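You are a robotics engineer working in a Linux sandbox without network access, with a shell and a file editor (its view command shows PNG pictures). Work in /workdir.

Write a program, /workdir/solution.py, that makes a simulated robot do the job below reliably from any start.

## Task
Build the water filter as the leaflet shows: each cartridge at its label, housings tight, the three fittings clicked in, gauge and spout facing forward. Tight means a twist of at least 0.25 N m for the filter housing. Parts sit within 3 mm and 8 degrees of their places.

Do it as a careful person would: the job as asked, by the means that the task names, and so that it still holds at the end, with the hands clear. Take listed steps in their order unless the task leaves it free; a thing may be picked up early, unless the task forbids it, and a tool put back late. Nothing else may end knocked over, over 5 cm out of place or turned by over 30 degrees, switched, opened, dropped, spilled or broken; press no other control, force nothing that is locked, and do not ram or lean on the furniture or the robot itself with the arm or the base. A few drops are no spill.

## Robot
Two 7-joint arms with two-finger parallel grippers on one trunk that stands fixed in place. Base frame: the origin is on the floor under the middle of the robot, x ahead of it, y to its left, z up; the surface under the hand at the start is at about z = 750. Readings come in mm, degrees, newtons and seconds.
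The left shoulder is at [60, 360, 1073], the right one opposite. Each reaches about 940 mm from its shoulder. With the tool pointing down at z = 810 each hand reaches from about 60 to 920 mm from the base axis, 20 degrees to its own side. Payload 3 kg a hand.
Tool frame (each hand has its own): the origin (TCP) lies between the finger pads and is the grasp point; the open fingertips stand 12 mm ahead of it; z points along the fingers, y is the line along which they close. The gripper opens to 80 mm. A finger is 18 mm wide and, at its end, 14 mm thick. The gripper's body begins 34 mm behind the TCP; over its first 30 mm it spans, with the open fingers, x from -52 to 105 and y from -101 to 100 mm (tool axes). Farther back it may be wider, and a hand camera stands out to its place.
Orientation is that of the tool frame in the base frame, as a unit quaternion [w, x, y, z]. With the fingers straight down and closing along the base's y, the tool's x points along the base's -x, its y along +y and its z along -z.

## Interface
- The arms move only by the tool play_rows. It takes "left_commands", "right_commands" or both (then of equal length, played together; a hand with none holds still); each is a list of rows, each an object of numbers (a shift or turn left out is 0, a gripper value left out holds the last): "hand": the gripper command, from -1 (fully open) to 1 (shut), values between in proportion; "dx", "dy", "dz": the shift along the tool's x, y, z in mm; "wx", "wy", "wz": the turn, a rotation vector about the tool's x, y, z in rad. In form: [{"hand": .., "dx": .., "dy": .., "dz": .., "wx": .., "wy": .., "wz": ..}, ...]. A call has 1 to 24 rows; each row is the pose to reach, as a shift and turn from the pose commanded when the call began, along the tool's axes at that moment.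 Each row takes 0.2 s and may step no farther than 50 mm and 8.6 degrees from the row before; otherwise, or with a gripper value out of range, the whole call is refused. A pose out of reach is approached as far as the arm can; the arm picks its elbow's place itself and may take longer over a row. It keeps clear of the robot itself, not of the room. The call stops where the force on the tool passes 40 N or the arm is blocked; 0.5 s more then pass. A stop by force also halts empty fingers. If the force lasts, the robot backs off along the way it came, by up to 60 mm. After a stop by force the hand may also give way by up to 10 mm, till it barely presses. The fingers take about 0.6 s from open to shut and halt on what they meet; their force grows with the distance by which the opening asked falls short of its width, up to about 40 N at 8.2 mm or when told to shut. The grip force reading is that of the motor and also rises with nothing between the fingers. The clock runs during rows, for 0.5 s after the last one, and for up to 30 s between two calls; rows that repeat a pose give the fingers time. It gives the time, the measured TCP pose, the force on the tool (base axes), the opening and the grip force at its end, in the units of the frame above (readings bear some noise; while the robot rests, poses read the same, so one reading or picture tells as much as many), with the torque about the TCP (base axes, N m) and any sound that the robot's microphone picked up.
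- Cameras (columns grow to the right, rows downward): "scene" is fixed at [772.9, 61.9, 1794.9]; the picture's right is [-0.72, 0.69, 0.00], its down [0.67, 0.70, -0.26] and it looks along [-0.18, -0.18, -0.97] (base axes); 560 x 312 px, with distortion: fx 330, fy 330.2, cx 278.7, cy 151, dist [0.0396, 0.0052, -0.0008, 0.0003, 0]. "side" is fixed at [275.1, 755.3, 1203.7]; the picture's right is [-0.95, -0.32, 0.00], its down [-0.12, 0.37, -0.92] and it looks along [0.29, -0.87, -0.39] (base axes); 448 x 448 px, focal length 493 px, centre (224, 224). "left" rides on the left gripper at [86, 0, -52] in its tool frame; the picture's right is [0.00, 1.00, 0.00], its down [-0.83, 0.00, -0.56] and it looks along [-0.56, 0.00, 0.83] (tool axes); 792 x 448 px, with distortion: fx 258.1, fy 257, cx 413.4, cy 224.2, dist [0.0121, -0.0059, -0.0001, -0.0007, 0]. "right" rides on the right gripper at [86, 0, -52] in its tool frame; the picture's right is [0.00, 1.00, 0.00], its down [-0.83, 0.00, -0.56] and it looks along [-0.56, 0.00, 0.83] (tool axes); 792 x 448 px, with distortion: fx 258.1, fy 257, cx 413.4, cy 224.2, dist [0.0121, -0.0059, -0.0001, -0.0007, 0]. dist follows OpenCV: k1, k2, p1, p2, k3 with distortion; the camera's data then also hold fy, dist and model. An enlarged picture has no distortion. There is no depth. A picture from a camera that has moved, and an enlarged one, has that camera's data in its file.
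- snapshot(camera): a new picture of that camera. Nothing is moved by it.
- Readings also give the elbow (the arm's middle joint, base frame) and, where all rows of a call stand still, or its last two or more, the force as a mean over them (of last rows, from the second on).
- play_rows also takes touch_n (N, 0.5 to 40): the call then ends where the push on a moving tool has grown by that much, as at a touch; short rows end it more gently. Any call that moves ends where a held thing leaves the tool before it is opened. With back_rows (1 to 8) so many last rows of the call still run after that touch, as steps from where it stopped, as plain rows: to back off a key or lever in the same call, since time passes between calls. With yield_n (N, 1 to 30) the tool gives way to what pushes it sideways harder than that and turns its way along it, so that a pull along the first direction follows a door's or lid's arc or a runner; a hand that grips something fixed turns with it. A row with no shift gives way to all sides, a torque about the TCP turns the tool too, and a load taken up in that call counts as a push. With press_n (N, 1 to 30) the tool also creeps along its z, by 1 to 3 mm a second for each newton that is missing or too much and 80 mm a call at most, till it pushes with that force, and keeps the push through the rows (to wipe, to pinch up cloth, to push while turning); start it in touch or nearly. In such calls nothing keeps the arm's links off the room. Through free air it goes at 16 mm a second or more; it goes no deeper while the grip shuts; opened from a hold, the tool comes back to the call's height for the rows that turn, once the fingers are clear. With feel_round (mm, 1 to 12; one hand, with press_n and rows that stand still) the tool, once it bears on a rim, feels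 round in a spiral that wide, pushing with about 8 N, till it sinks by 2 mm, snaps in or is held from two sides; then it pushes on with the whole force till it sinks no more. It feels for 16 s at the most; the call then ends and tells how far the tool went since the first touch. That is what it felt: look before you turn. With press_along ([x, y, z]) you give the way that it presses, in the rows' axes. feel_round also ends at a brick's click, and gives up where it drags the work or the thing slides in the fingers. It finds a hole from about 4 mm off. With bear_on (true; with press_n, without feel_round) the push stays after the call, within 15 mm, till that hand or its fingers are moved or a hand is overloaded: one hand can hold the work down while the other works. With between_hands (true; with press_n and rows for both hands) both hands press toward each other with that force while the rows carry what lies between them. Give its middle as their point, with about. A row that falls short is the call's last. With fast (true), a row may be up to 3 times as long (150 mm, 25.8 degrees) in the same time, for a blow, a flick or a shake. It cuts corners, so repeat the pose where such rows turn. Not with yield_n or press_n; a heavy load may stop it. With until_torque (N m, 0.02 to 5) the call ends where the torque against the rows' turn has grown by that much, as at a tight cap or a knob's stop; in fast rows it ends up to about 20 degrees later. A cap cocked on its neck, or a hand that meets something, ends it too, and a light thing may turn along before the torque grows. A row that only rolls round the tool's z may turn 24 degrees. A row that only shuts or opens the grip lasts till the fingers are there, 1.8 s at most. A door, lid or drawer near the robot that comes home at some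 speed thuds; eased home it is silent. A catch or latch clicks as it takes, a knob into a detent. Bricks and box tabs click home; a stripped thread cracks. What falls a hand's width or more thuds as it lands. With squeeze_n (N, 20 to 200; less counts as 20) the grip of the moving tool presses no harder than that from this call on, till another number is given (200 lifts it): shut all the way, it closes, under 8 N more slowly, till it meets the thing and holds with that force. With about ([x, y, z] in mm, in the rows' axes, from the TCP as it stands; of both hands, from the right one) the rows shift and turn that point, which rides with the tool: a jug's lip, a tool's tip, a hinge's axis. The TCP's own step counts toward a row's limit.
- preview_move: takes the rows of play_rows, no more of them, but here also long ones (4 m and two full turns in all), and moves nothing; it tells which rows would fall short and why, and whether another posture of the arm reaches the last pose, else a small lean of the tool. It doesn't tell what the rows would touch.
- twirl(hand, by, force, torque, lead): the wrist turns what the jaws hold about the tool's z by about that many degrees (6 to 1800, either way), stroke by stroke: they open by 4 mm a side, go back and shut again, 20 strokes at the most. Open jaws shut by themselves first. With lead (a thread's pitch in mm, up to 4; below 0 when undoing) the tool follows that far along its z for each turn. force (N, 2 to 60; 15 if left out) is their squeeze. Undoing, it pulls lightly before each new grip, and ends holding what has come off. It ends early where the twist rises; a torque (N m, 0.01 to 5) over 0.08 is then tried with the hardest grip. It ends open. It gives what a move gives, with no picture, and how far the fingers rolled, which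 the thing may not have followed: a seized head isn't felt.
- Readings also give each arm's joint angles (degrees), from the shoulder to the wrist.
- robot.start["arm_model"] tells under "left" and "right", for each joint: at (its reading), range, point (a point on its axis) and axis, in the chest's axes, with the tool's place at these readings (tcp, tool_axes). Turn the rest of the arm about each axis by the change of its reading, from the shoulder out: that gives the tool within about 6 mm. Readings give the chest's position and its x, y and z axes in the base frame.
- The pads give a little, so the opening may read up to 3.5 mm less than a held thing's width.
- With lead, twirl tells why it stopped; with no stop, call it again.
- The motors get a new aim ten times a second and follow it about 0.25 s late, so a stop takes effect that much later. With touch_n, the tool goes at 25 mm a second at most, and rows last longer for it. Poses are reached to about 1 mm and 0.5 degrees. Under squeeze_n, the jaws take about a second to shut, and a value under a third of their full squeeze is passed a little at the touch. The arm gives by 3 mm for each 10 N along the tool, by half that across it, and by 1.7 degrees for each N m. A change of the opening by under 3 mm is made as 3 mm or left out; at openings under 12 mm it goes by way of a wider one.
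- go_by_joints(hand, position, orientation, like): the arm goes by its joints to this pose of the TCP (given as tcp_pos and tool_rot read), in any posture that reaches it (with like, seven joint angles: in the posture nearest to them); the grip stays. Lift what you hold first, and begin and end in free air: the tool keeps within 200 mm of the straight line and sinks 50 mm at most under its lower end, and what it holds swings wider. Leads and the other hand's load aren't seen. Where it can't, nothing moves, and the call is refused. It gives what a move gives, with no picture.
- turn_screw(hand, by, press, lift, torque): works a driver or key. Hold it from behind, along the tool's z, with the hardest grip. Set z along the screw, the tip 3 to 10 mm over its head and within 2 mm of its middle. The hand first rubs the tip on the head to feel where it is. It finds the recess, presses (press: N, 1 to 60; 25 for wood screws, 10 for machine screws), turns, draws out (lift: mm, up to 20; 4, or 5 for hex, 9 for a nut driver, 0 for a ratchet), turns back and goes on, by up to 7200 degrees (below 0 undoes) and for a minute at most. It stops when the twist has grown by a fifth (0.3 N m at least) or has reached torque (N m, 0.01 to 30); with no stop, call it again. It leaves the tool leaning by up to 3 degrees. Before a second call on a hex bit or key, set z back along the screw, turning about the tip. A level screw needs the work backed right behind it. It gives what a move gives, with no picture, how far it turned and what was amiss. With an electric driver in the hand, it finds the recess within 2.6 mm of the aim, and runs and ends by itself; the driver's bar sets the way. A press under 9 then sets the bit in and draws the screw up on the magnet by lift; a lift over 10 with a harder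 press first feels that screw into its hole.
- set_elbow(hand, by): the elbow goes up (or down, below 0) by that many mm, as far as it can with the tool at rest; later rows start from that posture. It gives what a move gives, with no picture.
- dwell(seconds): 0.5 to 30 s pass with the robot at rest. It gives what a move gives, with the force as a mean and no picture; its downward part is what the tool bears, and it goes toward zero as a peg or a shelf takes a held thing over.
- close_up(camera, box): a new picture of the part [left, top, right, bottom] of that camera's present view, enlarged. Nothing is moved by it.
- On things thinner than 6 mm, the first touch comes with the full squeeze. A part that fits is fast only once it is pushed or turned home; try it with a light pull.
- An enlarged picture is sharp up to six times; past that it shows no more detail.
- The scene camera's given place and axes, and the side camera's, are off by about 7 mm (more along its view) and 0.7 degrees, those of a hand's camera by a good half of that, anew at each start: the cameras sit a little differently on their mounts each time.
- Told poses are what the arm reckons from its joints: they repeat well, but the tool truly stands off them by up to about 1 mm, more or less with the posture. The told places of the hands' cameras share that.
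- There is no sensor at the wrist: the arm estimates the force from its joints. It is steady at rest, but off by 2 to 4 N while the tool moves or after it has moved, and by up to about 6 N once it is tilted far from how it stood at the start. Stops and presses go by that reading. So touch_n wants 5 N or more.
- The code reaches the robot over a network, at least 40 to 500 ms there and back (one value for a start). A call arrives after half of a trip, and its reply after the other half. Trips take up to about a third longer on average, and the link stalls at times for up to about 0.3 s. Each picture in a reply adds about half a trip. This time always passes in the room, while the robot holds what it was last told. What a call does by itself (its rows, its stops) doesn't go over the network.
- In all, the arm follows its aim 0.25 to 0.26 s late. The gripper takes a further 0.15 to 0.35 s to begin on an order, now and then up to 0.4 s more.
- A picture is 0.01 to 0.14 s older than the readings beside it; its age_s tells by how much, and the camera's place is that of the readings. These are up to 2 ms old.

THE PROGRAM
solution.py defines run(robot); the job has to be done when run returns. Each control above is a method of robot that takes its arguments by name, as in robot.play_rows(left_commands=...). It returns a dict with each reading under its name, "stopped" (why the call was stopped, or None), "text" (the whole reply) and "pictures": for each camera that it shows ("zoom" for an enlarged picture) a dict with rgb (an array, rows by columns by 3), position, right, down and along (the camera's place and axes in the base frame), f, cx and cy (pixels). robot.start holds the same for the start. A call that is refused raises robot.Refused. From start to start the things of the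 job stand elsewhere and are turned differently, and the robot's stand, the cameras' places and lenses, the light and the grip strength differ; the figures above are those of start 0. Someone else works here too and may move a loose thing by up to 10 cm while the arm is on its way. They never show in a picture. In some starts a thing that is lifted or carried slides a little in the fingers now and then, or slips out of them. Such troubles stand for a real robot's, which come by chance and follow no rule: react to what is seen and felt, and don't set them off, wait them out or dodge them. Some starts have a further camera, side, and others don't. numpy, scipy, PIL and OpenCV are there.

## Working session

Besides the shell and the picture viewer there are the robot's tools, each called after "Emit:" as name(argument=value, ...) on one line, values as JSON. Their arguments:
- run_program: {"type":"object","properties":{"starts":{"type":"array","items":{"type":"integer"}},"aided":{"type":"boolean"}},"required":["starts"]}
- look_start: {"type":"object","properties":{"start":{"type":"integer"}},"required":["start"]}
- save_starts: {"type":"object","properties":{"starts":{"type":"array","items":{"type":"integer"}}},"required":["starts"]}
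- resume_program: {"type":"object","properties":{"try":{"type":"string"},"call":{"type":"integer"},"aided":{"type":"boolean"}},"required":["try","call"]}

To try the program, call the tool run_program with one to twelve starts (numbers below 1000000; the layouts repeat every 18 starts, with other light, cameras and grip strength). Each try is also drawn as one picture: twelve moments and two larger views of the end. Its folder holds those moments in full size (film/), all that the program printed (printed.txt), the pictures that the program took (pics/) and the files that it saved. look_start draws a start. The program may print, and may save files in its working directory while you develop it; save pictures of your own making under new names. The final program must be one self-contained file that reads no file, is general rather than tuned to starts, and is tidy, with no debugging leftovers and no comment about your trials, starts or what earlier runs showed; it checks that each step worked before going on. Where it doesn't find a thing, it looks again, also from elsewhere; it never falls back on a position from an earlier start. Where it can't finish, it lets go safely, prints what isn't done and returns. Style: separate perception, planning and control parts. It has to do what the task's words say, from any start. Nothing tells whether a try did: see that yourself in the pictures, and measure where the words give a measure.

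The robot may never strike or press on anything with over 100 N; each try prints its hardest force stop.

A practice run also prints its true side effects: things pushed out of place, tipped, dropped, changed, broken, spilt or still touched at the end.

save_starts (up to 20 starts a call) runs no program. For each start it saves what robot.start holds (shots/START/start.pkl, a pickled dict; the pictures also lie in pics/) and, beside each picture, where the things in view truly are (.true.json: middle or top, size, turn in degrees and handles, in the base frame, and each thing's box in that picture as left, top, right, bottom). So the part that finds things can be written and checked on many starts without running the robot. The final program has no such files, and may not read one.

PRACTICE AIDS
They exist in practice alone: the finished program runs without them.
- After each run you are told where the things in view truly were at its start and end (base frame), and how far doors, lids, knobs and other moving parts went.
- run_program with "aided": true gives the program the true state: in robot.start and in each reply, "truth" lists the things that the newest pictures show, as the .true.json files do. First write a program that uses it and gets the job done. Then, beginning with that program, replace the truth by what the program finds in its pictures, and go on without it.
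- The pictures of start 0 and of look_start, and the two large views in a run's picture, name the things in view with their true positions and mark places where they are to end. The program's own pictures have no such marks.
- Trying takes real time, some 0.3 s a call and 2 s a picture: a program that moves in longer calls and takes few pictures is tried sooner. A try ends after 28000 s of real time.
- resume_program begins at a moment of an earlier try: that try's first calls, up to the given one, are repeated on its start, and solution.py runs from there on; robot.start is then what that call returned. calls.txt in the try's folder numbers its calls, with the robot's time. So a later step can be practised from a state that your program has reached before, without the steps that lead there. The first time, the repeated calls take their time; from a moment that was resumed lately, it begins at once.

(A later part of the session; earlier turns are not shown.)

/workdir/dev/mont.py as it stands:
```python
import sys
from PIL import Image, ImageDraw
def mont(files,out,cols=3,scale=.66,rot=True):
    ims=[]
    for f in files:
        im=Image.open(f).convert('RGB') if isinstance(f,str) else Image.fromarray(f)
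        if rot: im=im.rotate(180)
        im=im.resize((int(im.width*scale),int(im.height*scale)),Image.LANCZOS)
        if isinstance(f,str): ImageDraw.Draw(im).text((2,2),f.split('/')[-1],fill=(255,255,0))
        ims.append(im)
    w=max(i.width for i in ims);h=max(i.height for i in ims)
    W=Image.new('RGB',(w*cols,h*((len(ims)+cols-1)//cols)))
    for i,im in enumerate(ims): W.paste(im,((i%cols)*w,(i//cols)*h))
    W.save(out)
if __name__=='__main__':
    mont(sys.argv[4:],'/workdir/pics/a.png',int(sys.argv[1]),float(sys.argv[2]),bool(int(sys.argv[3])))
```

```bash
cd /workdir; wc -l src/*; cat src/60_job.py
```

```text
  175 src/10_geometry.py
  183 src/20_shapes.py
  179 src/22_kinds.py
  197 src/30_edges.py
  368 src/32_find.py
  276 src/40_plan.py
  195 src/50_control.py
  434 src/60_job.py
 2007 total

# ======================================================================================
# The job
# ======================================================================================

PARKING = {side: shift(430, 380 * sign, 1080) @ DOWN for side, sign in SIDES.items()}
LOOKOUTS = {"left": [(-90, 0), (-90, 260), (50, 230)], "right": [(-90, -260), (50, -240)]}
LOOKOUT_HEIGHT = 255
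THREAD_PITCH, THREAD_TURN = 2.5, 1080
TIGHT = 0.35  # N m, with a margin for the error of the reading
MOST_ROUNDS, MOST_SETBACKS = 120, 8  # setbacks count for as long as no further part gets done

Load = namedtuple("Load", "move hold")  # hold is the carried part's pose in the tool frame


class Job:
    """The leaflet's steps, each made of looking, planning, moving and checking."""

    def __init__(self, robot):
        self.arms = {side: Arm(robot, side) for side in SIDES}
        self.planner = Planner({side: arm.shoulder for side, arm in self.arms.items()})
        self.world, self.load, self.surveys = None, None, 0

    # ---- getting about

    def travel(self, arm, target):
        if target is not PARKING[arm.side]:
            self.make_way(arm)
        points = hand_outline(5 * math.ceil(arm.width / 5))[0]
        loaded = self.load is not None and self.load.move.side == arm.side
        if loaded:
            points = np.vstack([points, carry(self.load.hold, self.load.move.part.kind.outline)])
        relief = Relief(self.world.bench.solids(self.world.parts()))
        arm.fly(*route(arm.shoulder, arm.pose, arm.roll, target, points, relief, loaded))

    def park(self, arm):
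        if gap(arm.pose, PARKING[arm.side])[0] > 30:
            self.travel(arm, PARKING[arm.side])
            if np.abs(arm.joints - arm.easy_joints)[[2, 4]].max() > 35:
                arm.unwind(PARKING[arm.side])

    def make_way(self, arm):
        for other in self.arms.values():
            if other is not arm:
                self.park(other)

    def in_reach(self, arm, tools):
        """Whether the robot's own preview finds that the arm can go through these tool poses."""
        self.make_way(arm)
        above = at_height(tools[0], max(tools[0][2, 3], 900))
        way = glide(arm.shoulder, arm.pose, arm.roll, above, 44)[::-5][::-1]
        short = arm.shortfall([*way, *tools])
        if short is not None:
            self.planner.shunned.append((arm.side, tools[np.clip(short - len(way), 0, len(tools) - 1)]))
        return short is None

    @contextlib.contextmanager
    def trying(self, arm, tool):
        """Have the planner shun a tool pose if what is done at it gets blocked."""
        try:
            yield
        except Blocked:
            self.planner.shunned.append((arm.side, tool))
            raise

    # ---- looking

    def find_bench(self):
        for yaw in (None, 0, 30, -30):
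            for arm in self.arms.values() if yaw is not None else ():
                arm.fly(glide(arm.shoulder, arm.pose, arm.roll, PARKING[arm.side] @ turn(Z, yaw), 44)[1:])
            views = [arm.snapshot() for arm in self.arms.values()]
            board = find_board(views)
            base = find_base(views, board.pose)
            if board.score > BOARD.likely and base.score > BASE.likely:
                return Bench(board.pose, base.pose)
        raise Setback("the base is not to be seen")

    def calibrate(self, arm):
        """Learn how the hand's camera sits, from pictures of the base."""
        def picture(x, y, z, yaw, lean):
            tool = bench.base @ shift(x, y * sign, z) @ turn(Z, yaw * sign) @ turn(Y, -lean) @ DOWN
            self.travel(arm, within_reach(arm.shoulder, tool))
            return arm.zoom(carry(bench.base, lattice((-65, 35), (-150, 150), (0, 30))))

        bench, sign = self.world.bench, SIDES[arm.side]
        for z in (170, 195):
            arm.mount_error = SAME
            rolled = [picture(-86, 60, z, yaw * sign - 12, 0) for yaw in (-80, 0, 80)]
            tilted = [[picture(-130, 120, z, -35, 22)], [picture(-40, -20, z + 20, 10, -15)]]
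            mount_error, base = calibrate([rolled, *tilted], bench.base)
            if base.score > 0.5:
                arm.mount_error, bench.base = mount_error, level(base.pose)
                return
            bench.base = find_base([arm.snapshot()], bench.board).pose
        raise Setback(f"the {arm.side} camera does not show the base clearly")

    def overview(self, arm):
        """Pictures of the arm's side of the board, from other places at each survey."""
        views, yaw = [], (0, 25, -25)[self.surveys % 3]
        for x, y in LOOKOUTS[arm.side]:
            tool = self.world.bench.board @ shift(x, y - 2 * yaw, LOOKOUT_HEIGHT) @ turn(Z, yaw) @ DOWN
            self.travel(arm, within_reach(arm.shoulder, tool))
            views.append(arm.snapshot())
        return views

    def survey(self):
        """Look over the whole bench; the first time, also calibrate the cameras and read the labels."""
        first, views = self.surveys == 0, []
        if first:
            self.world = World(self.find_bench(), leaflet_steps(CARTRIDGES))
        for arm in self.arms.values():
            if first:
                self.calibrate(arm)
            views += self.overview(arm)
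        if first:
            self.world.steps = leaflet_steps(read_labels(views, self.world.bench.base))
        self.world.take_stock(views)
        self.surveys += 1

    def sight_base(self, arm, spot, blockers=()):
        """Refit the base to a picture of the part of it around a spot (base frame)."""
        bench = self.world.bench
        region = np.clip(spot + lattice((-70, 50), (-110, 110), (0, 60)), (-70, -155, 0), (35, 155, 60))
        base = locate(assembly(self.world.goals), bench.base, spot, arm.zoom(carry(bench.base, region)), blockers, 0.5)
        if base.score < BASE.likely:
            raise Setback("the base is not where it was")
        bench.base = base.pose

    # ---- moving one part

    def choose_move(self, goals):
        """The next move toward the first of these goals that allows one."""
        world = self.world
        for goal in goals:
            in_the_way = world.in_the_way(goal)
            parts = [part for part in world.loose if part.kind is goal.kind and set(in_the_way) <= {part}]
            for _ in range(4 if parts else 0):
                move = min((self.planner.next_move(part, goal, world.bench, world.parts(but=part)) for part in parts),
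                           key=lambda option: option.cost)
                if np.isinf(move.cost):
                    break
                if all(self.in_reach(self.arms[move.side], [tool]) for tool in (move.pick, move.drop)):
                    return move
        raise Setback(f"no {goals[0].kind.name} is seen where a hand can take it")

    def aim(self, arm, move):
        """Look at the part from above; the tool pose that takes it, or None if the move needs a new plan."""
        part, world = move.part, self.world
        above, views = shift(45 * Z) @ run_up(move.pick), []
        for tool in (beside(arm.shoulder, above), above):
            self.travel(arm, tool)
            arm.open_to(move.grasp.opening)
            views.append(arm.zoom(part.outline, 14))
        seen = look_closely(part, views, world.bench, world.blockers(but=part))
        if seen.score < part.kind.shape.likely:
            world.doubted.append(part)
            raise Setback(f"the {part.kind.name} is not where it was")
        believed, part.pose = part.pose, seen.pose
        if apart(part.kind, believed, seen.pose) > 6:
            return None
        if part.kind.round:
            slide = shift(part.middle - carry(believed, part.kind.middle))
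            return around(part.middle, tilt(believed[:3, 2], seen.pose[:3, 2])) @ slide @ move.pick
        return seen.pose @ inverse(believed) @ move.pick

    def pick_up(self, arm, move, tool):
        part, grasp = move.part, move.grasp
        probe = 2.5 * (grasp.width == RING_WALL)  # a ring is pinched just over the top that it lies on
        arm.settle(at_height(run_up(tool), arm.height))
        if arm.feel(run_up(tool), shift(-probe * Z) @ tool, slack=3 + probe) > 3 + probe:
            raise Blocked(f"the fingers met something beside the {part.kind.name}")
        arm.settle(at_height(tool, arm.height + 0.7 if probe else max(arm.height, tool[2, 3])))
        arm.grip()
        if abs(arm.width - grasp.width) > 2.5:
            raise Blocked(f"the fingers did not close on the {part.kind.name}")
        hold = inverse(arm.pose) @ tool @ inverse(grasp.pose)
        hold[1, 3] = inverse(grasp.pose)[1, 3]  # the fingers centre what they close on
        if not any(arm.lift(16, 4) for _ in range(2)):
            raise Blocked(f"the {part.kind.name} does not come free")
        self.world.loose.remove(part)
        self.load = Load(move._replace(pick=tool), hold)

    def holds(self, arm):
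        return self.load is not None and arm.shut and abs(arm.width - self.load.move.grasp.width) < 3.5

    def sight_target(self, arm, target, goal):
        """Look at the held part and at where it goes; the part's pose there, as now seen."""
        (move, hold), bench = self.load, self.world.bench
        kind, tool = move.part.kind, target @ inverse(hold)
        self.travel(arm, within_reach(arm.shoulder, shift(20 * Z - 25 * unit(tool[:3, 0] * (1, 1, 0))) @ tool))
        if not self.holds(arm):
            raise Setback(f"the {kind.name} is no longer in the fingers")
        held = look_at_held(kind, hold, move.pick, arm.zoom(carry(arm.pose @ hold, kind.outline), 10))
        self.load = Load(move, held.pose)
        blockers = Part(kind, arm.pose @ held.pose).solids
        if goal:
            before = bench.base
            self.sight_base(arm, goal.spot, blockers)
            return bench.base @ inverse(before) @ target
        if in_holder(kind, target):
            holder = shift(place(target) - place(kind.rests[0]))
            seen = locate(HOLDER, holder, 0 * Z, arm.zoom(place(holder)[None], 40), blockers, 0.1)
            return seen.pose @ inverse(holder) @ target if seen.score > HOLDER.likely else target
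        return target

    def face_forward(self, arm, target):
        """Turn a spout that stands in its port the right way, as it is fast once it has clicked."""
        kind = self.load.move.part.kind
        for _ in range(3 if kind is SPOUT else 0):
            standing = at_height(target, (arm.pose @ self.load.hold)[2, 3])
            seen = look_at_facing(kind, standing, arm.zoom(carry(standing, kind.outline), 15), self.world.blockers())
            askew = wrapped(heading(seen.pose[:3, 0]) - heading(target[:3, 0]))
            if seen.score < kind.shape.likely or abs(askew) < 2.5:
                return
            arm.line(around(place(target), turn(Z, -askew)) @ arm.commanded, 3)

    def set_down(self, arm, target, goal=None):
        """Lower the held part onto or into its target; a fitting is pushed into its port till it clicks."""
        kind, clicks = self.load.move.part.kind, arm.clicks
        guided, latching = goal or in_holder(kind, target), goal and kind.stem
        play = goal.play if goal else 6 if guided else 14
        for attempt in range(3):
            target = self.sight_target(arm, target, goal)
            tool = target @ inverse(self.load.hold)
            arm.settle(at_height(tool, arm.height))
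            arm.feel(shift(-6 * Z) @ tool, slack=6 + play / 2)
            if guided and kind is not RINGS and arm.height > tool[2, 3] + (0 if attempt else play):
                arm.feel_round()
                arm.feel(at_height(arm.pose, tool[2, 3] - 6), slack=6 + play / 2)
            landed = arm.height < tool[2, 3] + play
            if landed and latching and arm.clicks == clicks:
                self.face_forward(arm, target)
                arm.push_down()
            if landed and (not latching or arm.clicks > clicks or not arm.lift(8, 1.5)):
                return
        raise Blocked(f"the {kind.name} does not go into its place")

    def let_go(self, arm, goal=None):
        """Open the hand and back away from the part, which is now on its seat or loose."""
        (move, hold), self.load = self.load, None
        kind = move.part.kind
        if goal:
            goal.state, goal.turned = DONE if kind.stem else PLACED, 0
        else:
            self.world.loose.append(Part(kind, self.world.bench.levelled(kind, arm.pose @ hold)))
        if move.grasp.width == RING_WALL:
            arm.release_ring(-np.sign(hold[1, 3]))
        else:
            arm.open_to(move.grasp.opening)
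        arm.line(run_up(arm.pose), 12)

    def carry_out(self, move):
        arm = self.arms[move.side]
        with self.trying(arm, move.pick):
            tool = self.aim(arm, move)
            if tool is None:
                return
            self.pick_up(arm, move, tool)
        with self.trying(arm, move.drop):
            self.set_down(arm, move.drop @ inverse(move.grasp.pose), move.goal)
            self.let_go(arm, move.goal)
            if move.goal and move.goal.state == PLACED and move.part.kind is not HOUSINGS:
                self.finish(arm, move.goal)

    # ---- making parts fast

    def finish(self, arm, goal):
        """Press a ring down, and see that the part is at home; the hand is over the seat."""
        world = self.world
        if goal.kind is RINGS:
            self.press_ring(arm, goal)
        self.travel(arm, shift(30 * Z) @ arm.pose)
        self.sight_base(arm, goal.spot, goal.part(world.bench.base).solids)
        home = goal.pose(world.bench.base, goal.home)
        seen = look_at_seated(goal.kind, home, arm.zoom(carry(home, goal.kind.outline), 12), world.blockers(but=goal))
        if seen.score < goal.kind.shape.likely or apart(goal.kind, seen.pose, home) > 3.5:
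            goal.state = OPEN
            world.loose.append(Part(goal.kind, *seen))
            raise Blocked(f"the {goal.kind.name} is not seated")
        goal.state = DONE

    def revisit(self, goal):
        """Bring a hand over a part that is on its seat, and finish it."""
        costs, tools = self.planner.seatings(goal, self.world.bench, self.world.parts(but=goal))
        if np.isinf(costs.min()):
            raise Setback(f"no hand gets to the {goal.kind.name} on its seat")
        best = np.unravel_index(costs.argmin(), costs.shape)
        arm = self.arms[list(SIDES)[best[0]]]
        with self.trying(arm, tools[best]):
            self.travel(arm, run_up(tools[best]))
            self.sight_base(arm, goal.spot, goal.part(self.world.bench.base).solids)
            self.finish(arm, goal)

    def press_ring(self, arm, goal):
        """Push a ring down its boss with both fingertips."""
        slant = angle_between(arm.pose[:3, 2], -Z)
        tips = place(goal.pose(self.world.bench.base, goal.home + 2.2 + fingertip_depth(slant)))
        tool = shift(tips - place(arm.pose)) @ arm.pose
        arm.settle(at_height(tool, arm.height))
        arm.open_to(49)
        arm.feel(shift(-3 * Z) @ tool, slack=4.5)

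    def choose_stroke(self, goal):
        world = self.world
        home = goal.pose(world.bench.base, goal.home)
        relief = Relief(world.bench.solids([part for part in world.parts()
                                            if norm((part.middle - place(home))[:2]) > 20]))
        for _ in range(4):
            stroke = self.planner.screw_stroke(home, relief)
            if np.isinf(stroke.cost):
                break
            angles = spaced(0, stroke.sweep, 25)
            if self.in_reach(self.arms[stroke.side], [home @ turn(Z, -angle) @ stroke.start for angle in angles]):
                return stroke
        raise Setback("no hand can turn the housing")

    def screw(self, arm, goal, stroke):
        """Grip the housing, turn it by one stroke and let go; tell whether it is tight."""
        axis, start = stroke.grasp.pose[2, :3], arm.pose
        quick = 7.5 if stroke.grasp.slant else 20
        arm.grip()
        if abs(arm.width - stroke.grasp.width) > 2.5:
            goal.state = OPEN if arm.width < 50 else PLACED
            raise Blocked("the housing is not between the fingers")
        brisk = float(np.clip(THREAD_TURN - 180 - goal.turned, 0, stroke.sweep))
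        resists = (arm.spin(axis, brisk, THREAD_PITCH, quick, until_torque=0.6)
                   or arm.spin(axis, stroke.sweep - brisk, THREAD_PITCH, 4, until_torque=0.45))
        if resists:
            arm.wring(axis, TIGHT + 0.25)
        swept = wrapped(heading(start[:3, 1]) - heading(arm.pose[:3, 1]), 150)
        goal.turned += max(swept, 20)
        loaded = arm.torque[2]
        arm.open_to(stroke.grasp.opening - 4)
        if resists and loaded - arm.torque[2] > TIGHT:
            return True
        arm.spin(axis, -swept, THREAD_PITCH, quick)
        return False

    def tighten(self, goal):
        """Screw a housing down its whole thread till it is tight."""
        stroke, bench = self.choose_stroke(goal), self.world.bench
        arm = self.arms[stroke.side]
        start = goal.pose(bench.base, goal.home + 2) @ stroke.start
        with self.trying(arm, start):
            self.travel(arm, shift(50 * Z) @ around(carry(bench.base, goal.spot), turn(Z, -stroke.sweep / 2)) @ start)
            arm.open_to(stroke.grasp.opening - 4)
            self.sight_base(arm, goal.spot, goal.part(bench.base).solids)
            start = goal.pose(bench.base, goal.home + 2) @ stroke.start
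            self.travel(arm, start)
            arm.settle(at_height(start, arm.height))
            if arm.feel(start) > 3:
                raise Blocked("the fingers met the housing's top")
            while goal.turned < 1.6 * THREAD_TURN:
                arm.settle(start)
                if self.screw(arm, goal, stroke):
                    arm.line(shift(40 * Z) @ arm.pose, 12)
                    goal.state = DONE
                    return
        goal.state = OPEN
        raise Setback("the housing does not get tight")

    # ---- the whole

    def put_back(self, arm):
        move = self.load.move
        try:
            self.set_down(arm, move.pick @ inverse(move.grasp.pose))
        except Setback:
            if not self.holds(arm):
                raise
            self.travel(arm, move.pick)
            arm.settle(at_height(move.pick, arm.height))
            arm.feel(shift(-3 * Z) @ move.pick, slack=6)
        self.let_go(arm)

    def make_safe(self):
        """Put down whatever a hand holds and take both hands clear."""
        if self.load and self.holds(self.arms[self.load.move.side]):
            self.put_back(self.arms[self.load.move.side])
        self.load = None
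        for arm in self.arms.values():
            if arm.shut:
                arm.open_to(arm.width + 12)
            if arm.height < 940:
                arm.line(at_height(arm.pose, 945), 20)
        for arm in self.arms.values() if self.world else ():
            try:
                self.park(arm)
            except Blocked:
                arm.unwind(PARKING[arm.side])

    def advance(self):
        """Do the next thing that the leaflet asks for."""
        goals = self.world.due()
        placed = next((goal for goal in goals if goal.state == PLACED), None)
        if placed is None:
            self.carry_out(self.choose_move(goals))
        elif placed.kind is HOUSINGS:
            self.tighten(placed)
        else:
            self.revisit(placed)

    def build(self):
        """Work through the leaflet; after a setback, make safe and look over the bench again."""
        setbacks, unsure = Counter(), True
        for _ in range(MOST_ROUNDS):
            try:
                if unsure:
                    self.make_safe()
                    self.survey()
                    unsure = False
                if not self.world.due():
                    return
                self.advance()
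            except Setback as setback:
                print(f"Setback: {setback}.")
                setbacks[len(self.missing())] += 1
                if max(setbacks.values()) > MOST_SETBACKS:
                    return
                unsure = True

    def missing(self):
        goals = self.world.goals if self.world else itertools.chain(*leaflet_steps(CARTRIDGES))
        return [goal.kind.name for goal in goals if goal.state != DONE]


def run(robot):
    job = Job(robot)
    job.build()
    for _ in range(2):
        with contextlib.suppress(Setback):
            job.make_safe()
    print(f"Not done: {', '.join(job.missing())}." if job.missing() else "The water filter is built.")
```

```bash
cd /workdir; cat src/32_find.py
```

```text
def find_board(views):
    poses = [shift(700, 0, TABLE_HEIGHT + BOARD_THICKNESS) @ turn(Z, yaw) for yaw in range(-30, 31, 3)]
    return refit_board(views, scan(BOARD, poses, patch(270, 9), views, 7, stride=2)[0].pose)


def refit_board(views, rough):
    rough = scan(BOARD, [rough @ turn(Z, yaw) for yaw in range(-4, 5)], patch(21, 3), views, 3)[0].pose
    pose = refine(BOARD, rough, views, leeway((20, 20, 0.5), (0.1, 0.1, 3)), 0 * Z, (4, 3, 2, 1.5, 1)).pose
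    pose = at_height(level(pose), TABLE_HEIGHT + BOARD_THICKNESS)
    return Match(pose, support(BOARD, pose, views, 5)[0])


def find_base(views, board):
    poses = [board @ shift(40, 0, BASE_HEIGHT) @ turn(Z, yaw) for yaw in range(-45, 46, 3)]
    rough = scan(ROUGH_BASE, poses, patch(140, 5), views, 4, stride=3)[0].pose
    pose = refine(ROUGH_BASE, rough, views, leeway((10, 10, 1), (0.1, 0.1, 3)), 0 * Z, (3, 2, 1.5)).pose
    pose = at_height(level(pose), rough[2, 3])
    return Match(pose, support(ROUGH_BASE, pose, views, 2.5)[0])


def read_labels(views, base):
    """The cartridge that each seat's label asks for."""
    tones = []
    for label in LABELS:
        spots = [view.project(carry(base, label + patch(3, 3)))[0] for view in views]
        tones.append(np.median([view.tone(spot[None], 1)[0].mean(0)
                                for view, spot in zip(views, spots) if view.shows(spot).all()], 0))
    green = max(range(3), key=lambda seat: tones[seat] @ GREEN)
    black = max({0, 1, 2} - {green}, key=lambda seat: tones[seat] @ DARK)
    return [MINERAL if seat == green else CARBON if seat == black else SEDIMENT for seat in range(3)]


@dataclass
class Bench:
    """Where the board and the base lie."""
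    board: np.ndarray
    base: np.ndarray

    def surface(self, points):
        """The height of the top that lies under each point."""
        def over(frame, half):
            return (np.abs(carry(inverse(frame), points)[..., :2]) < half).all(-1)

        return (TABLE_HEIGHT + BOARD_THICKNESS * over(self.board, (170, 350))
                + BASE_HEIGHT * over(self.base @ shift(-15, 0, 0), (58, 160)))

    def solids(self, parts):
        return ([solid.at(self.board) for solid in FURNITURE] + [solid.at(self.base) for solid in BASE_SOLIDS]
                + [solid for part in parts for solid in part.solids])

    def blockers(self, parts):
        """The round things that may hide a part."""
        return ([solid.at(self.base) for solid in BASE.solids]
                + [Rod(spot, spot + 14 * Z, 11).at(self.board) for spot in HOLDERS.values()]
                + [solid for part in parts if not part.kind.shape.clear for solid in part.solids])

    def has_room_for(self, part):
        """Whether a part would lie over the table, and in front of the leaflet, whose pictures look like parts."""
        _, aside, ahead = carry(inverse(self.board @ LEAFLET), part.outline).T
        return (ahead[np.abs(aside) < 212] > -8).all() and part.outline[:, 2].min() > TABLE_HEIGHT - 6

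    def resting(self, kind, rest, point, yaw):
        """The pose of a part in this rest, with its middle over the point."""
        over = point - carry(turn(Z, yaw) @ rest, kind.middle)
        return shift(over[0], over[1], self.surface(point)) @ turn(Z, yaw) @ rest

    def levelled(self, kind, pose):
        """The resting pose that comes nearest to a pose."""
        options = []
        for rest in kind.rests:
            axis = 2 if abs(rest[2, 2]) < 0.5 else 0
            yaw = heading(pose[:3, axis]) - heading(rest[:3, axis])
            options.append(self.resting(kind, rest, carry(pose, kind.middle), yaw))
        return min(options, key=lambda other: apart(kind, pose, other))


def apart(kind, a, b):
    """How far two poses of a part differ, in mm."""
    marks = kind.middle + kind.size / 2 * np.array([Z, -Z] if kind.round else [Z, -Z, X])
    return norm(carry(a, marks) - carry(b, marks), axis=1).max()


def colour_merit(kind, views, bench, points):
    """How much each of a level grid of points outdoes its surroundings in the part's colour."""
    total, weight = np.zeros((2, *points.shape[:2]))
    for view in views:
        pixels, scale = view.project(points)
        sight = points - view.eye
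        behind = carry(inverse(bench.board), view.eye + sight * (TABLE_HEIGHT - view.eye[2]) / sight[..., 2:])
        shown = view.shows(pixels) & (behind[..., 0] > TABLE_FRONT) & (behind[..., 1] < TABLE_LEFT)
        if not shown.any():
            continue
        colour = view.tone(pixels, 1.5) @ kind.key
        colour = np.where(shown, colour - np.median(colour[shown]), 0)
        colour -= cv2.medianBlur(np.clip(128 + 16 * colour, 0, 255).astype(np.uint8), 41) / 16 - 8
        if kind is RINGS:
            hoop = (np.abs(norm(patch(32, 4), axis=1) - 26) < 3).reshape(17, 17)
            colour = cv2.filter2D(colour, -1, hoop / hoop.sum())
        total += shown * scale * np.tanh(0.6 * colour)
        weight += shown * scale
    return cv2.GaussianBlur(total / (weight + 0.2), (0, 0), 3 if kind.size > 70 else 1)


def colour_peaks(kind, views, bench, heights):
    """The places at these heights over the tops that have the part's colour, the best first."""
    xs, ys = np.arange(TABLE_FRONT, 331, 4), np.arange(-560, TABLE_LEFT, 4)
    ground = carry(bench.board, lattice(xs, ys, [0])).reshape(len(xs), len(ys), 3)
    ground[..., 2] = bench.surface(ground)
    points = np.array([ground + height * Z for height in heights])
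    merit = np.array([colour_merit(kind, views, bench, layer) for layer in points])
    merit[:, np.outer(xs > 190, ys < -20)] = 0  # the leaflet pictures the same parts
    if kind.count == 1:  # a single part makes a summit, while several may make a ridge
        merit[merit < cv2.dilate(merit.max(0), np.ones((9, 9)))] /= 2
    peaks = []
    while len(peaks) < 3 * kind.count + 4 and merit.max() > 0.05:
        peaks.append(points[np.unravel_index(merit.argmax(), merit.shape)])
        merit[:, norm((ground - peaks[-1])[..., :2], axis=-1) < 30] = 0
    return peaks


def nearest(views, point):
    return sorted(views, key=lambda view: norm(view.eye - point))[:3]


def guesses(kind, rest, spot, bench, views, blockers):
    """The likeliest poses of a part in one rest with its coloured spot near this one."""
    step = 10 if kind.size > 70 else 15
    yaws = [0] if kind.round and rest[2, 2] ** 2 > 0.5 else range(0, 180 if kind in CARTRIDGES else 360, step)
    poses = [bench.resting(kind, rest, spot + carry(turn(Z, yaw) @ rest, kind.middle)
                           - carry(turn(Z, yaw) @ rest, kind.spot), yaw) for yaw in yaws]
    offsets = patch(60, 5) if kind.shape.chrome else patch(20, 4) if kind.size > 70 else patch(9, 3)
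    return scan(kind.shape, poses, offsets, nearest(views, spot), 3.5 if kind.size > 70 else 2.2, blockers, 2)[:2]


def propped(kind, pose, views, blockers):
    """The likeliest pose, near a level one, of a part that leans on something."""
    for angles, reach, step in (((15, 30, 45), 16, 4), ((8,), 4, 2)):
        middle, ticks = carry(pose, kind.middle), spaced(-reach, reach, step)
        turns = [SAME, turn(Z, 10), turn(Z, -10)] + [turn(axis, angle) for axis in circle(8) for angle in angles]
        best = scan(kind.shape, [around(middle, tipped) @ pose for tipped in turns],
                    lattice(ticks, ticks, ticks + reach / 4), nearest(views, middle), 0.8 * step, blockers, 2)[0]
        pose = best.pose
    return best


def rough_poses(kind, views, bench, blockers, thorough):
    """Poses worth a fit, the best first; a thorough search also covers how a dropped part may lie."""
    rough = []
    for rest in kind.rests:
        spots = []
        if in_holder(kind, rest):
            for holder in HOLDERS.values():
                poses = [bench.board @ shift(holder) @ turn(Z, yaw) @ rest for yaw in range(0, 360, 10)]
                rough += scan(kind.shape, poses, patch(3, 1), views, 1.6, blockers)[:2]
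        elif not kind.shape.chrome:
            spots = colour_peaks(kind, views, bench, carry(rest, kind.spot)[2] + np.array([0, 20][:1 + thorough]))
        elif thorough:  # chrome has no colour of its own
            spots = carry(bench.board, lattice((-130, -10, 120), spaced(-360, 360, 120), [0]))
        for spot in spots:
            rough += guesses(kind, rest, spot, bench, views, blockers)
    rough = distinct(kind, rough, 12 + 5 * kind.count if thorough else 3 + 5 * kind.count)
    if thorough:
        return distinct(kind, [propped(kind, pose, views, blockers) for pose in rough], 3 + 3 * kind.count)
    return rough


def distinct(kind, matches, count):
    poses = []
    for match in sorted(matches, key=lambda match: -match.score):
        if len(poses) < count and all(apart(kind, match.pose, other) > 7 for other in poses):
            poses.append(match.pose)
    return poses


def collar_first(pose, views):
    """A housing's pose, turned end for end if its far end is the bluer one."""
    hoop, lead = circle(36), 0
    for view in views:
        near = hoop[dot(hoop, unit(carry(inverse(pose), view.eye) * (1, 1, 0))) > 0.3]
        bands = view.project(carry(pose, [27.5 * near + z * Z for z in (2, 6, 10, 93, 89, 85)]))[0]
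        if view.shows(bands).mean() > 0.8:
            blueness = np.median(view.tone(bands, 1) @ PALE_BLUE, axis=1)
            side_on = norm(unit(carry(inverse(pose), view.eye) - HOUSINGS.middle)[:2])
            lead += (blueness[:3].max() - blueness[3:].max()) * side_on ** 4
    return pose if lead >= 0 else pose @ around(HOUSINGS.middle, turn(X, 180))


def fit_part(kind, pose, views, firmness, reaches, blockers, trust=0):
    """Fit a part to the pictures, minding the poses that have nearly the same outline."""
    def fitted(start):
        return refine(kind.shape, start, views, firmness, kind.middle, reaches, blockers)

    best = fitted(pose)
    if kind is HOUSINGS and abs(pose[2, 2]) < 0.5:
        return fitted(collar_first(best.pose, views))
    if kind is GAUGE and (reverse := fitted(pose @ turn(Z, 180))).score > best.score + trust:
        return reverse
    return best


def overlap(a, b):
    """Whether two parts would fill the same room."""
    if not (a.solids and b.solids):
        return norm(a.middle - b.middle) < 30
    cores = np.vstack([np.linspace(rod.start, rod.end, 7)[1:-1] for rod in a.solids])
    radii = np.repeat([rod.radius for rod in a.solids], 5)
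    return any((rod.distance(cores) < np.minimum(0.5 * radii, 5)).any() for rod in b.solids)


def find_parts(kind, views, bench, known, hints=(), doubted=(), thorough=False):
    """All likely parts of a kind that are not among the known ones, the best first."""
    blockers, found = bench.blockers(known), []
    firmness = leeway(8, 10) if thorough else leeway((8, 8, 1), (1, 1, 10))
    for start in [*rough_poses(kind, views, bench, blockers, thorough), *hints]:
        close = nearest(views, place(start))
        pose = fit_part(kind, start, close, firmness, (4, 3, 2, 1.5, 1), blockers).pose
        score = support(kind.shape, pose, close, 1.5, blockers=blockers)[0]
        rested = bench.levelled(kind, pose)
        if apart(kind, pose, rested) < 4:
            pose = rested
        elif thorough:  # so free a fit finds more edges by chance
            score -= 0.07
        doubt = 0.2 * any(other.kind is kind and apart(kind, pose, other.pose) < 10 for other in doubted)
        found.append(Part(kind, pose, score - doubt))
    parts = []
    for part in sorted(found, key=lambda part: -part.score):
        crowded = any(overlap(part, other) or overlap(other, part) for other in known + parts)
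        if part.score > kind.shape.likely and bench.has_room_for(part) and not crowded:
            parts.append(part)
    return parts


def look_closely(part, views, bench, blockers):
    """The pose of a loose part that lies within some mm of where it is believed to be."""
    kind, rested = part.kind, bench.levelled(part.kind, part.pose)
    yaws = [0] if kind.round and part.upright else range(-12, 13, 3)
    poses = [around(carry(rested, kind.middle), turn(Z, yaw)) @ rested for yaw in yaws]
    rough = scan(kind.shape, poses, patch(10, 2), views, 1.6, blockers)[0].pose
    best = fit_part(kind, rough, views, leeway((5, 5, 0.15), (0.3, 0.3, 8)), (2, 1.5, 1, 0.7, 0.5), blockers, 0.05)
    for start in (best.pose, scan(kind.shape, [part.pose], patch(10, 2), views, 1.6, blockers)[0].pose):
        askew = refine(kind.shape, start, views, leeway((5, 5, 1), 6), kind.middle,
                       (3, 2, 1.5, 1, 0.7, 0.5), blockers)
        if askew.score > best.score + 0.07:
            best = askew
    return Part(kind, *best)


def assembly(goals):
    """The base with the parts that are built in; rings may lie off centre and are left out."""
    shape = Shape().add(BASE, SAME)
    for goal in goals:
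        if goal.state == DONE and goal.kind not in (RINGS, SPOUT):
            shape.add(goal.kind.shape, goal.pose(SAME, goal.home))
    return shape


def locate(shape, pose, pivot, view, blockers, yaw_leeway):
    """The pose of a thing that stands level within a centimetre of where it is believed to be."""
    rough = scan(shape, [pose], patch(10.5, 1.5), [view], 1.2, blockers)[0].pose
    return refine(shape, rough, [view], leeway((3, 3, 0.15), (0.05, 0.05, yaw_leeway)), pivot,
                  (1.5, 1, 0.7, 0.5, 0.4), blockers)


def likeliest(shape, fits, view, blockers=()):
    """The fit that the most edges bear out; the first is the expected one and gets a head start."""
    counts = [view.shows(view.project(shape.edges(fit.pose, view.eye, [*blockers, *view.blockers]).points)[0]).sum()
              for fit in fits]
    merits = [fit.score * count / max(*counts, 1) for fit, count in zip(fits, counts)]
    merits[0] += 0.05
    return fits[np.argmax(merits)]


def look_at_held(kind, hold, first_tool, view):
    """A held part's pose in the tool frame.

    The camera lies in the plane in which a part can move between the pads, and tells little about
    that.  So a stiff part counts as unmoved, unless it has plainly slid down since it was picked up.
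    """
    tool, limp = view.tool, kind is RINGS
    downs = unit(-np.array([first_tool[2, :3], tool[2, :3]]) * (1, 0, 1))
    slides = lattice(spaced(0, 12, 1.5), spaced(-6, 15, 1.5)) @ downs @ tool[:3, :3].T
    swings = [tool @ turn(Y, angle) @ hold for angle in ((0, -8, 8, -16, 16) if limp else (0,))]
    firmness = leeway((1, 0.25, 1), (0.6, 2, 1), tool) if limp else leeway(0.4, 0.3)
    starts = [tool @ hold] + [rough.pose for rough in scan(kind.shape, swings, slides, [view], 1.3)[:3]]
    best = likeliest(kind.shape, [refine(kind.shape, start, [view], firmness, place(inverse(hold)),
                                         (1.5, 1, 0.7, 0.5, 0.4)) for start in starts], view)
    moved = limp or apart(kind, best.pose, tool @ hold) > 4
    return Match(inverse(tool) @ best.pose if moved else hold, best.score)


def look_at_facing(kind, pose, view, blockers):
    """The pose of a fitting that stands in its port, but may have turned in the fingers."""
    fits = []
    for yaws in ([0], range(-24, 25, 2)):
        turns = [pose @ turn(Z, yaw) for yaw in yaws]
        rough = scan(kind.shape, turns, np.outer(spaced(-4, 4, 2), Z), [view], 1, blockers)[0].pose
        fits.append(refine(kind.shape, rough, [view], leeway((0.3, 0.3, 2), (0.3, 0.3, 5)), 0 * Z,
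                           (1, 0.7, 0.5, 0.4), blockers))
    return max(fits, key=lambda fit: fit.score + 0.1 * (fit is fits[0]))


def look_at_seated(kind, home, view, blockers):
    """The pose of a part that should be at home, but may have stuck higher up or askew."""
    leans = [SAME] + [turn(axis, 10) for axis in circle(8)]
    rough = scan(kind.shape, [home @ lean for lean in leans], np.outer(spaced(0, 18, 1.5), Z), [view], 1.3, blockers)
    fits = [refine(kind.shape, start, [view], leeway((1.5, 1.5, 1), 3), kind.middle, (2, 1.5, 1, 0.7, 0.5), blockers)
            for start in (home, rough[0].pose)]
    return likeliest(kind.shape, fits, view, blockers)


@dataclass
class World:
    """What is believed about the bench, the goals and the loose parts."""
    bench: Bench
    steps: list
    loose: list = field(default_factory=list)
    doubted: list = field(default_factory=list)  # parts that a closer look did not bear out

    @property
    def goals(self):
        return [goal for step in self.steps for goal in step]

    def due(self):
        """The unfinished goals of the first step that has any."""
        unfinished = ([goal for goal in step if goal.state != DONE] for step in self.steps)
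        return next(filter(None, unfinished), [])

    def parts(self, but=None):
        """All parts that are not in a hand, but for one part or that of one goal."""
        return ([part for part in self.loose if part is not but]
                + [goal.part(self.bench.base) for goal in self.goals if goal.state != OPEN and goal is not but])

    def blockers(self, but=None):
        return self.bench.blockers(self.parts(but))

    def in_the_way(self, goal):
        """The loose parts that lie over a goal's seat."""
        seat = carry(self.bench.base, goal.spot)
        return [part for part in self.loose
                if norm((part.outline - seat)[:, :2], axis=1).min() < (15 if goal.kind.stem else 26)]

    def take_stock(self, views):
        """Find the board, the base and every loose part anew."""
        bench, before = self.bench, self.loose
        board, base = refit_board(views, bench.board), find_base(views, bench.board)
        if board.score > BOARD.likely:
            bench.board = board.pose
        if base.score > BASE.likely and any(np.greater(gap(base.pose, bench.base), (4, 1.5))):
            bench.base = base.pose
        self.loose = []
        for kind in KINDS:
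            wanted = sum(goal.kind is kind and goal.state == OPEN for goal in self.goals)
            hints = [part.pose for part in before if part.kind is kind]
            hints += [goal.pose(bench.base, height) for goal in self.due() if goal.kind is kind and goal.state == OPEN
                      for height in {goal.home, goal.landing, goal.entry}]
            parts = find_parts(kind, views, bench, self.parts(), hints, self.doubted)[:wanted] if wanted else []
            plain = sum(part.score > kind.shape.likely + 0.2 for part in parts)
            if plain < wanted and any(goal.kind is kind for goal in self.due()):
                hints += [part.pose for part in parts]
                parts = find_parts(kind, views, bench, self.parts(), hints, self.doubted, True)[:wanted]
            self.loose += parts
        # A ring that lies squarely over its boss only needs pressing down.
        for goal, part in itertools.product(self.steps[0], list(self.loose)):
            squarely = part.pose[2, 2] > 0.99 and norm((goal.part(bench.base).middle - part.middle)[:2]) < 4
            if goal.state == OPEN and part.kind is RINGS and squarely:
                goal.state = PLACED
                self.loose.remove(part)
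```

```bash
cd /workdir; ls runs/037_start208 runs/037_start208/pics | head -200; cat runs/037_start208/printed.txt; cat runs/037_start207/printed.txt; cat dev/pv.py
```

```text
runs/037_start208:
calls.txt
film
film.png
pics
printed.txt
solution.py

runs/037_start208/pics:
000_left.json
000_left.png
000_right.json
000_right.png
000_scene.json
000_scene.png
000_side.json
000_side.png
001_left.json
001_left.png
002_right.json
002_right.png
006_zoom.json
006_zoom.png
009_zoom.json
009_zoom.png
011_zoom.json
011_zoom.png
014_zoom.json
014_zoom.png
016_zoom.json
016_zoom.png
019_left.json
019_left.png
021_left.json
021_left.png
023_left.json
023_left.png
027_zoom.json
027_zoom.png
030_zoom.json
030_zoom.png
032_zoom.json
032_zoom.png
035_zoom.json
035_zoom.png
037_zoom.json
037_zoom.png
040_right.json
040_right.png
042_right.json
042_right.png
050_zoom.json
050_zoom.png
052_zoom.json
052_zoom.png
061_zoom.json
061_zoom.png
062_zoom.json
062_zoom.png
074_zoom.json
074_zoom.png
075_zoom.json
075_zoom.png
082_zoom.json
082_zoom.png
085_zoom.json
085_zoom.png
093_zoom.json
093_zoom.png
094_zoom.json
094_zoom.png
106_zoom.json
106_zoom.png
107_zoom.json
107_zoom.png
112_zoom.json
112_zoom.png
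115_zoom.json
115_zoom.png
123_zoom.json
123_zoom.png
124_zoom.json
124_zoom.png
136_zoom.json
136_zoom.png
137_zoom.json
137_zoom.png
144_zoom.json
144_zoom.png
147_zoom.json
147_zoom.png
154_zoom.json
154_zoom.png
155_zoom.json
155_zoom.png
161_zoom.json
161_zoom.png
162_zoom.json
162_zoom.png
167_zoom.json
167_zoom.png
169_zoom.json
169_zoom.png
176_zoom.json
176_zoom.png
177_zoom.json
177_zoom.png
183_zoom.json
183_zoom.png
184_zoom.json
184_zoom.png
188_zoom.json
188_zoom.png
191_zoom.json
191_zoom.png
197_zoom.json
197_zoom.png
198_zoom.json
198_zoom.png
205_zoom.json
205_zoom.png
206_zoom.json
206_zoom.png
213_zoom.json
213_zoom.png
215_zoom.json
215_zoom.png
223_zoom.json
223_zoom.png
224_zoom.json
224_zoom.png
232_zoom.json
232_zoom.png
233_zoom.json
233_zoom.png
240_zoom.json
240_zoom.png
243_zoom.json
243_zoom.png
250_zoom.json
250_zoom.png
251_zoom.json
251_zoom.png
257_zoom.json
257_zoom.png
258_zoom.json
258_zoom.png
262_zoom.json
262_zoom.png
264_zoom.json
264_zoom.png
272_zoom.json
272_zoom.png
273_zoom.json
273_zoom.png
279_zoom.json
279_zoom.png
280_zoom.json
280_zoom.png
287_zoom.json
287_zoom.png
289_zoom.json
289_zoom.png
296_zoom.json
296_zoom.png
297_zoom.json
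297_zoom.png
307_zoom.json
307_zoom.png
351_zoom.json
351_zoom.png
353_zoom.json
353_zoom.png
359_zoom.json
359_zoom.png
360_zoom.json
360_zoom.png
371_zoom.json
371_zoom.png
418_zoom.json
418_zoom.png
420_zoom.json
420_zoom.png
428_zoom.json
428_zoom.png
437_zoom.json
437_zoom.png
439_zoom.json
439_zoom.png
445_zoom.json
445_zoom.png
446_zoom.json
446_zoom.png
454_zoom.json
454_zoom.png
520_zoom.json
520_zoom.png
522_zoom.json
522_zoom.png
526_zoom.json
The water filter is built.
Setback: a part slipped out of the fingers.
Setback: the fingers did not close on the housing.
Setback: the spout does not go into its place.
Setback: no spout is seen where a hand can take it.
The water filter is built.
import sys,glob,pickle,time,types,os
import numpy as np,cv2
sys.path.insert(0,'/workdir/dev')
from mont import mont
np.set_printoptions(precision=2,suppress=True,linewidth=200)
exec(''.join(open(f).read() for f in sorted(glob.glob('/workdir/src/*.py'))))
STARTS=[18,20,21,22,23,25,28,33]
def load(s):
    D=pickle.load(open(f'/workdir/data/{s}.pkl','rb'))
    for v in D['views']:
        T=shift(v['p']);T[:3,:3]=v['R'];v['tool']=T
    b=np.mean([t['centre'] for t in D['truth'] if 'ring' in t['name']],0)+[95,0,0]; b[2]=755
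    D['board']=b
    return D
def draw(view,items,k=1):
    im=np.clip((np.exp(view.tones[0])-.12)*95,0,255).astype(np.uint8)
    if k!=1: im=cv2.resize(im,None,fx=k,fy=k,interpolation=cv2.INTER_CUBIC)
    for shape,pose in items:
        if pose is None: continue
        e=shape.edges(pose,view.eye,view.blockers)
        for u in (view.project(e.points)[0]+.5)*k-.5:
            if np.all(abs(u)<5000): cv2.circle(im,(int(u[0]*16),int(u[1]*16)),20,(255,255,0),-1,cv2.LINE_AA,4)
    return im
def show(ims,cols=3,scale=.64): mont(ims,'/workdir/pics/a.png',cols,scale,True)
def truth_of(D,kind):
    return [t for t in D['truth'] if {'cap':'end cap'}.get(kind.name,kind.name) in t['name']]
def cmp(D,part,off=0):
    t=min(truth_of(D,part.kind),key=lambda t:norm(part.middle-t['centre']))
    return t,part.middle-off-t['centre']
KN={k.name:k for k in KINDS}
_T={}
def tape(run):
    if run not in _T: _T[run]=pickle.load(open(sorted(glob.glob(f'/workdir/runs/{run}*/tape.pkl'),key=len)[0],'rb'))
    return _T[run]
def full(v,T):
    if isinstance(v,list): return [full(x,T) for x in v]
    if not isinstance(v,tuple): return v
    if v[0]=='view':
        p=list(T['tape'][v[1]][2]['pictures'].values())[0]
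        w=View(dict(p,rgb=cv2.imdecode(p['rgb'],1)),v[2],SAME,[Rod(*b) for b in v[4]]);w.camera=v[3];w.eye=place(v[3]);return w
    if v[0]=='kind': return KN[v[1]]
    if v[0]=='part': return Part(KN[v[1]],*v[2:])
    if v[0]=='rod': return Rod(*v[1:])
    if v[0]=='match': return Match(*v[1:])
    if v[0]=='bench': return Bench(*v[1:])
    if v[0]=='shape':
        s=Shape(v[1],v[2]);s.fixed,s.round,s.solids=v[3].astype(float),v[4].astype(float),[Rod(*b) for b in v[5]];return s
def fits(run,name=None,ns=None):
    T=tape(run)
    for f in T['fits']:
        if (name is None or f['name'] in name) and (ns is None or f['n'] in ns):
            yield types.SimpleNamespace(name=f['name'],n=f['n'],args=full(f['args'],T),result=full(f['result'],T),truth=f['truth'],run=run)
def true_mid(f,kind,near):
    c=[t for t in f.truth if {'cap':'end cap'}.get(kind.name,kind.name) in t['name']]
    return np.array(min(c,key=lambda t:norm(near-t['centre']))['centre']) if c else np.full(3,np.nan)
def picture(f,before=False):
    a=f.args
    if f.name=='look_closely': return draw(a[1][0],[(a[0].kind.shape,a[0].pose if before else f.result.pose)])
    if f.name=='look_at_held': return draw(a[-1],[(a[0].shape,a[-1].tool@(a[1] if before else f.result.pose))])
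    if f.name in('look_at_seated','look_at_facing'): return draw(a[2],[(a[0].shape,a[1] if before else f.result.pose)])
    if f.name=='locate': return draw(a[3],[(a[0],a[1] if before else f.result.pose)])
import io as _io
class _U(pickle.Unpickler):
    def persistent_load(s, i): return KN[i]
def _unplain(v, memo):
    if isinstance(v, tuple) and v and isinstance(v[0], str) and v[0] == '@':
        if v[2] not in memo: memo[v[2]] = globals()[v[1]](**{a: _unplain(b, memo) for a, b in v[3].items()})
        return memo[v[2]]
    if isinstance(v, (list, tuple)): return type(v)(_unplain(x, memo) for x in v)
    if isinstance(v, dict): return {a: _unplain(b, memo) for a, b in v.items()}
    return v
def state(run,n):
    T=tape(run);n=max(k for k in T['states'] if k<=n)
    st=_U(_io.BytesIO(T['states'][n])).load();j=_unplain(st['job'],{})
    pl=Planner({s:np.add(T['start']['chest position'],T['start']['arm_model'][s]['point'][0]) for s in SIDES});pl.shunned=st['shunned']
    return j['world'],pl
```

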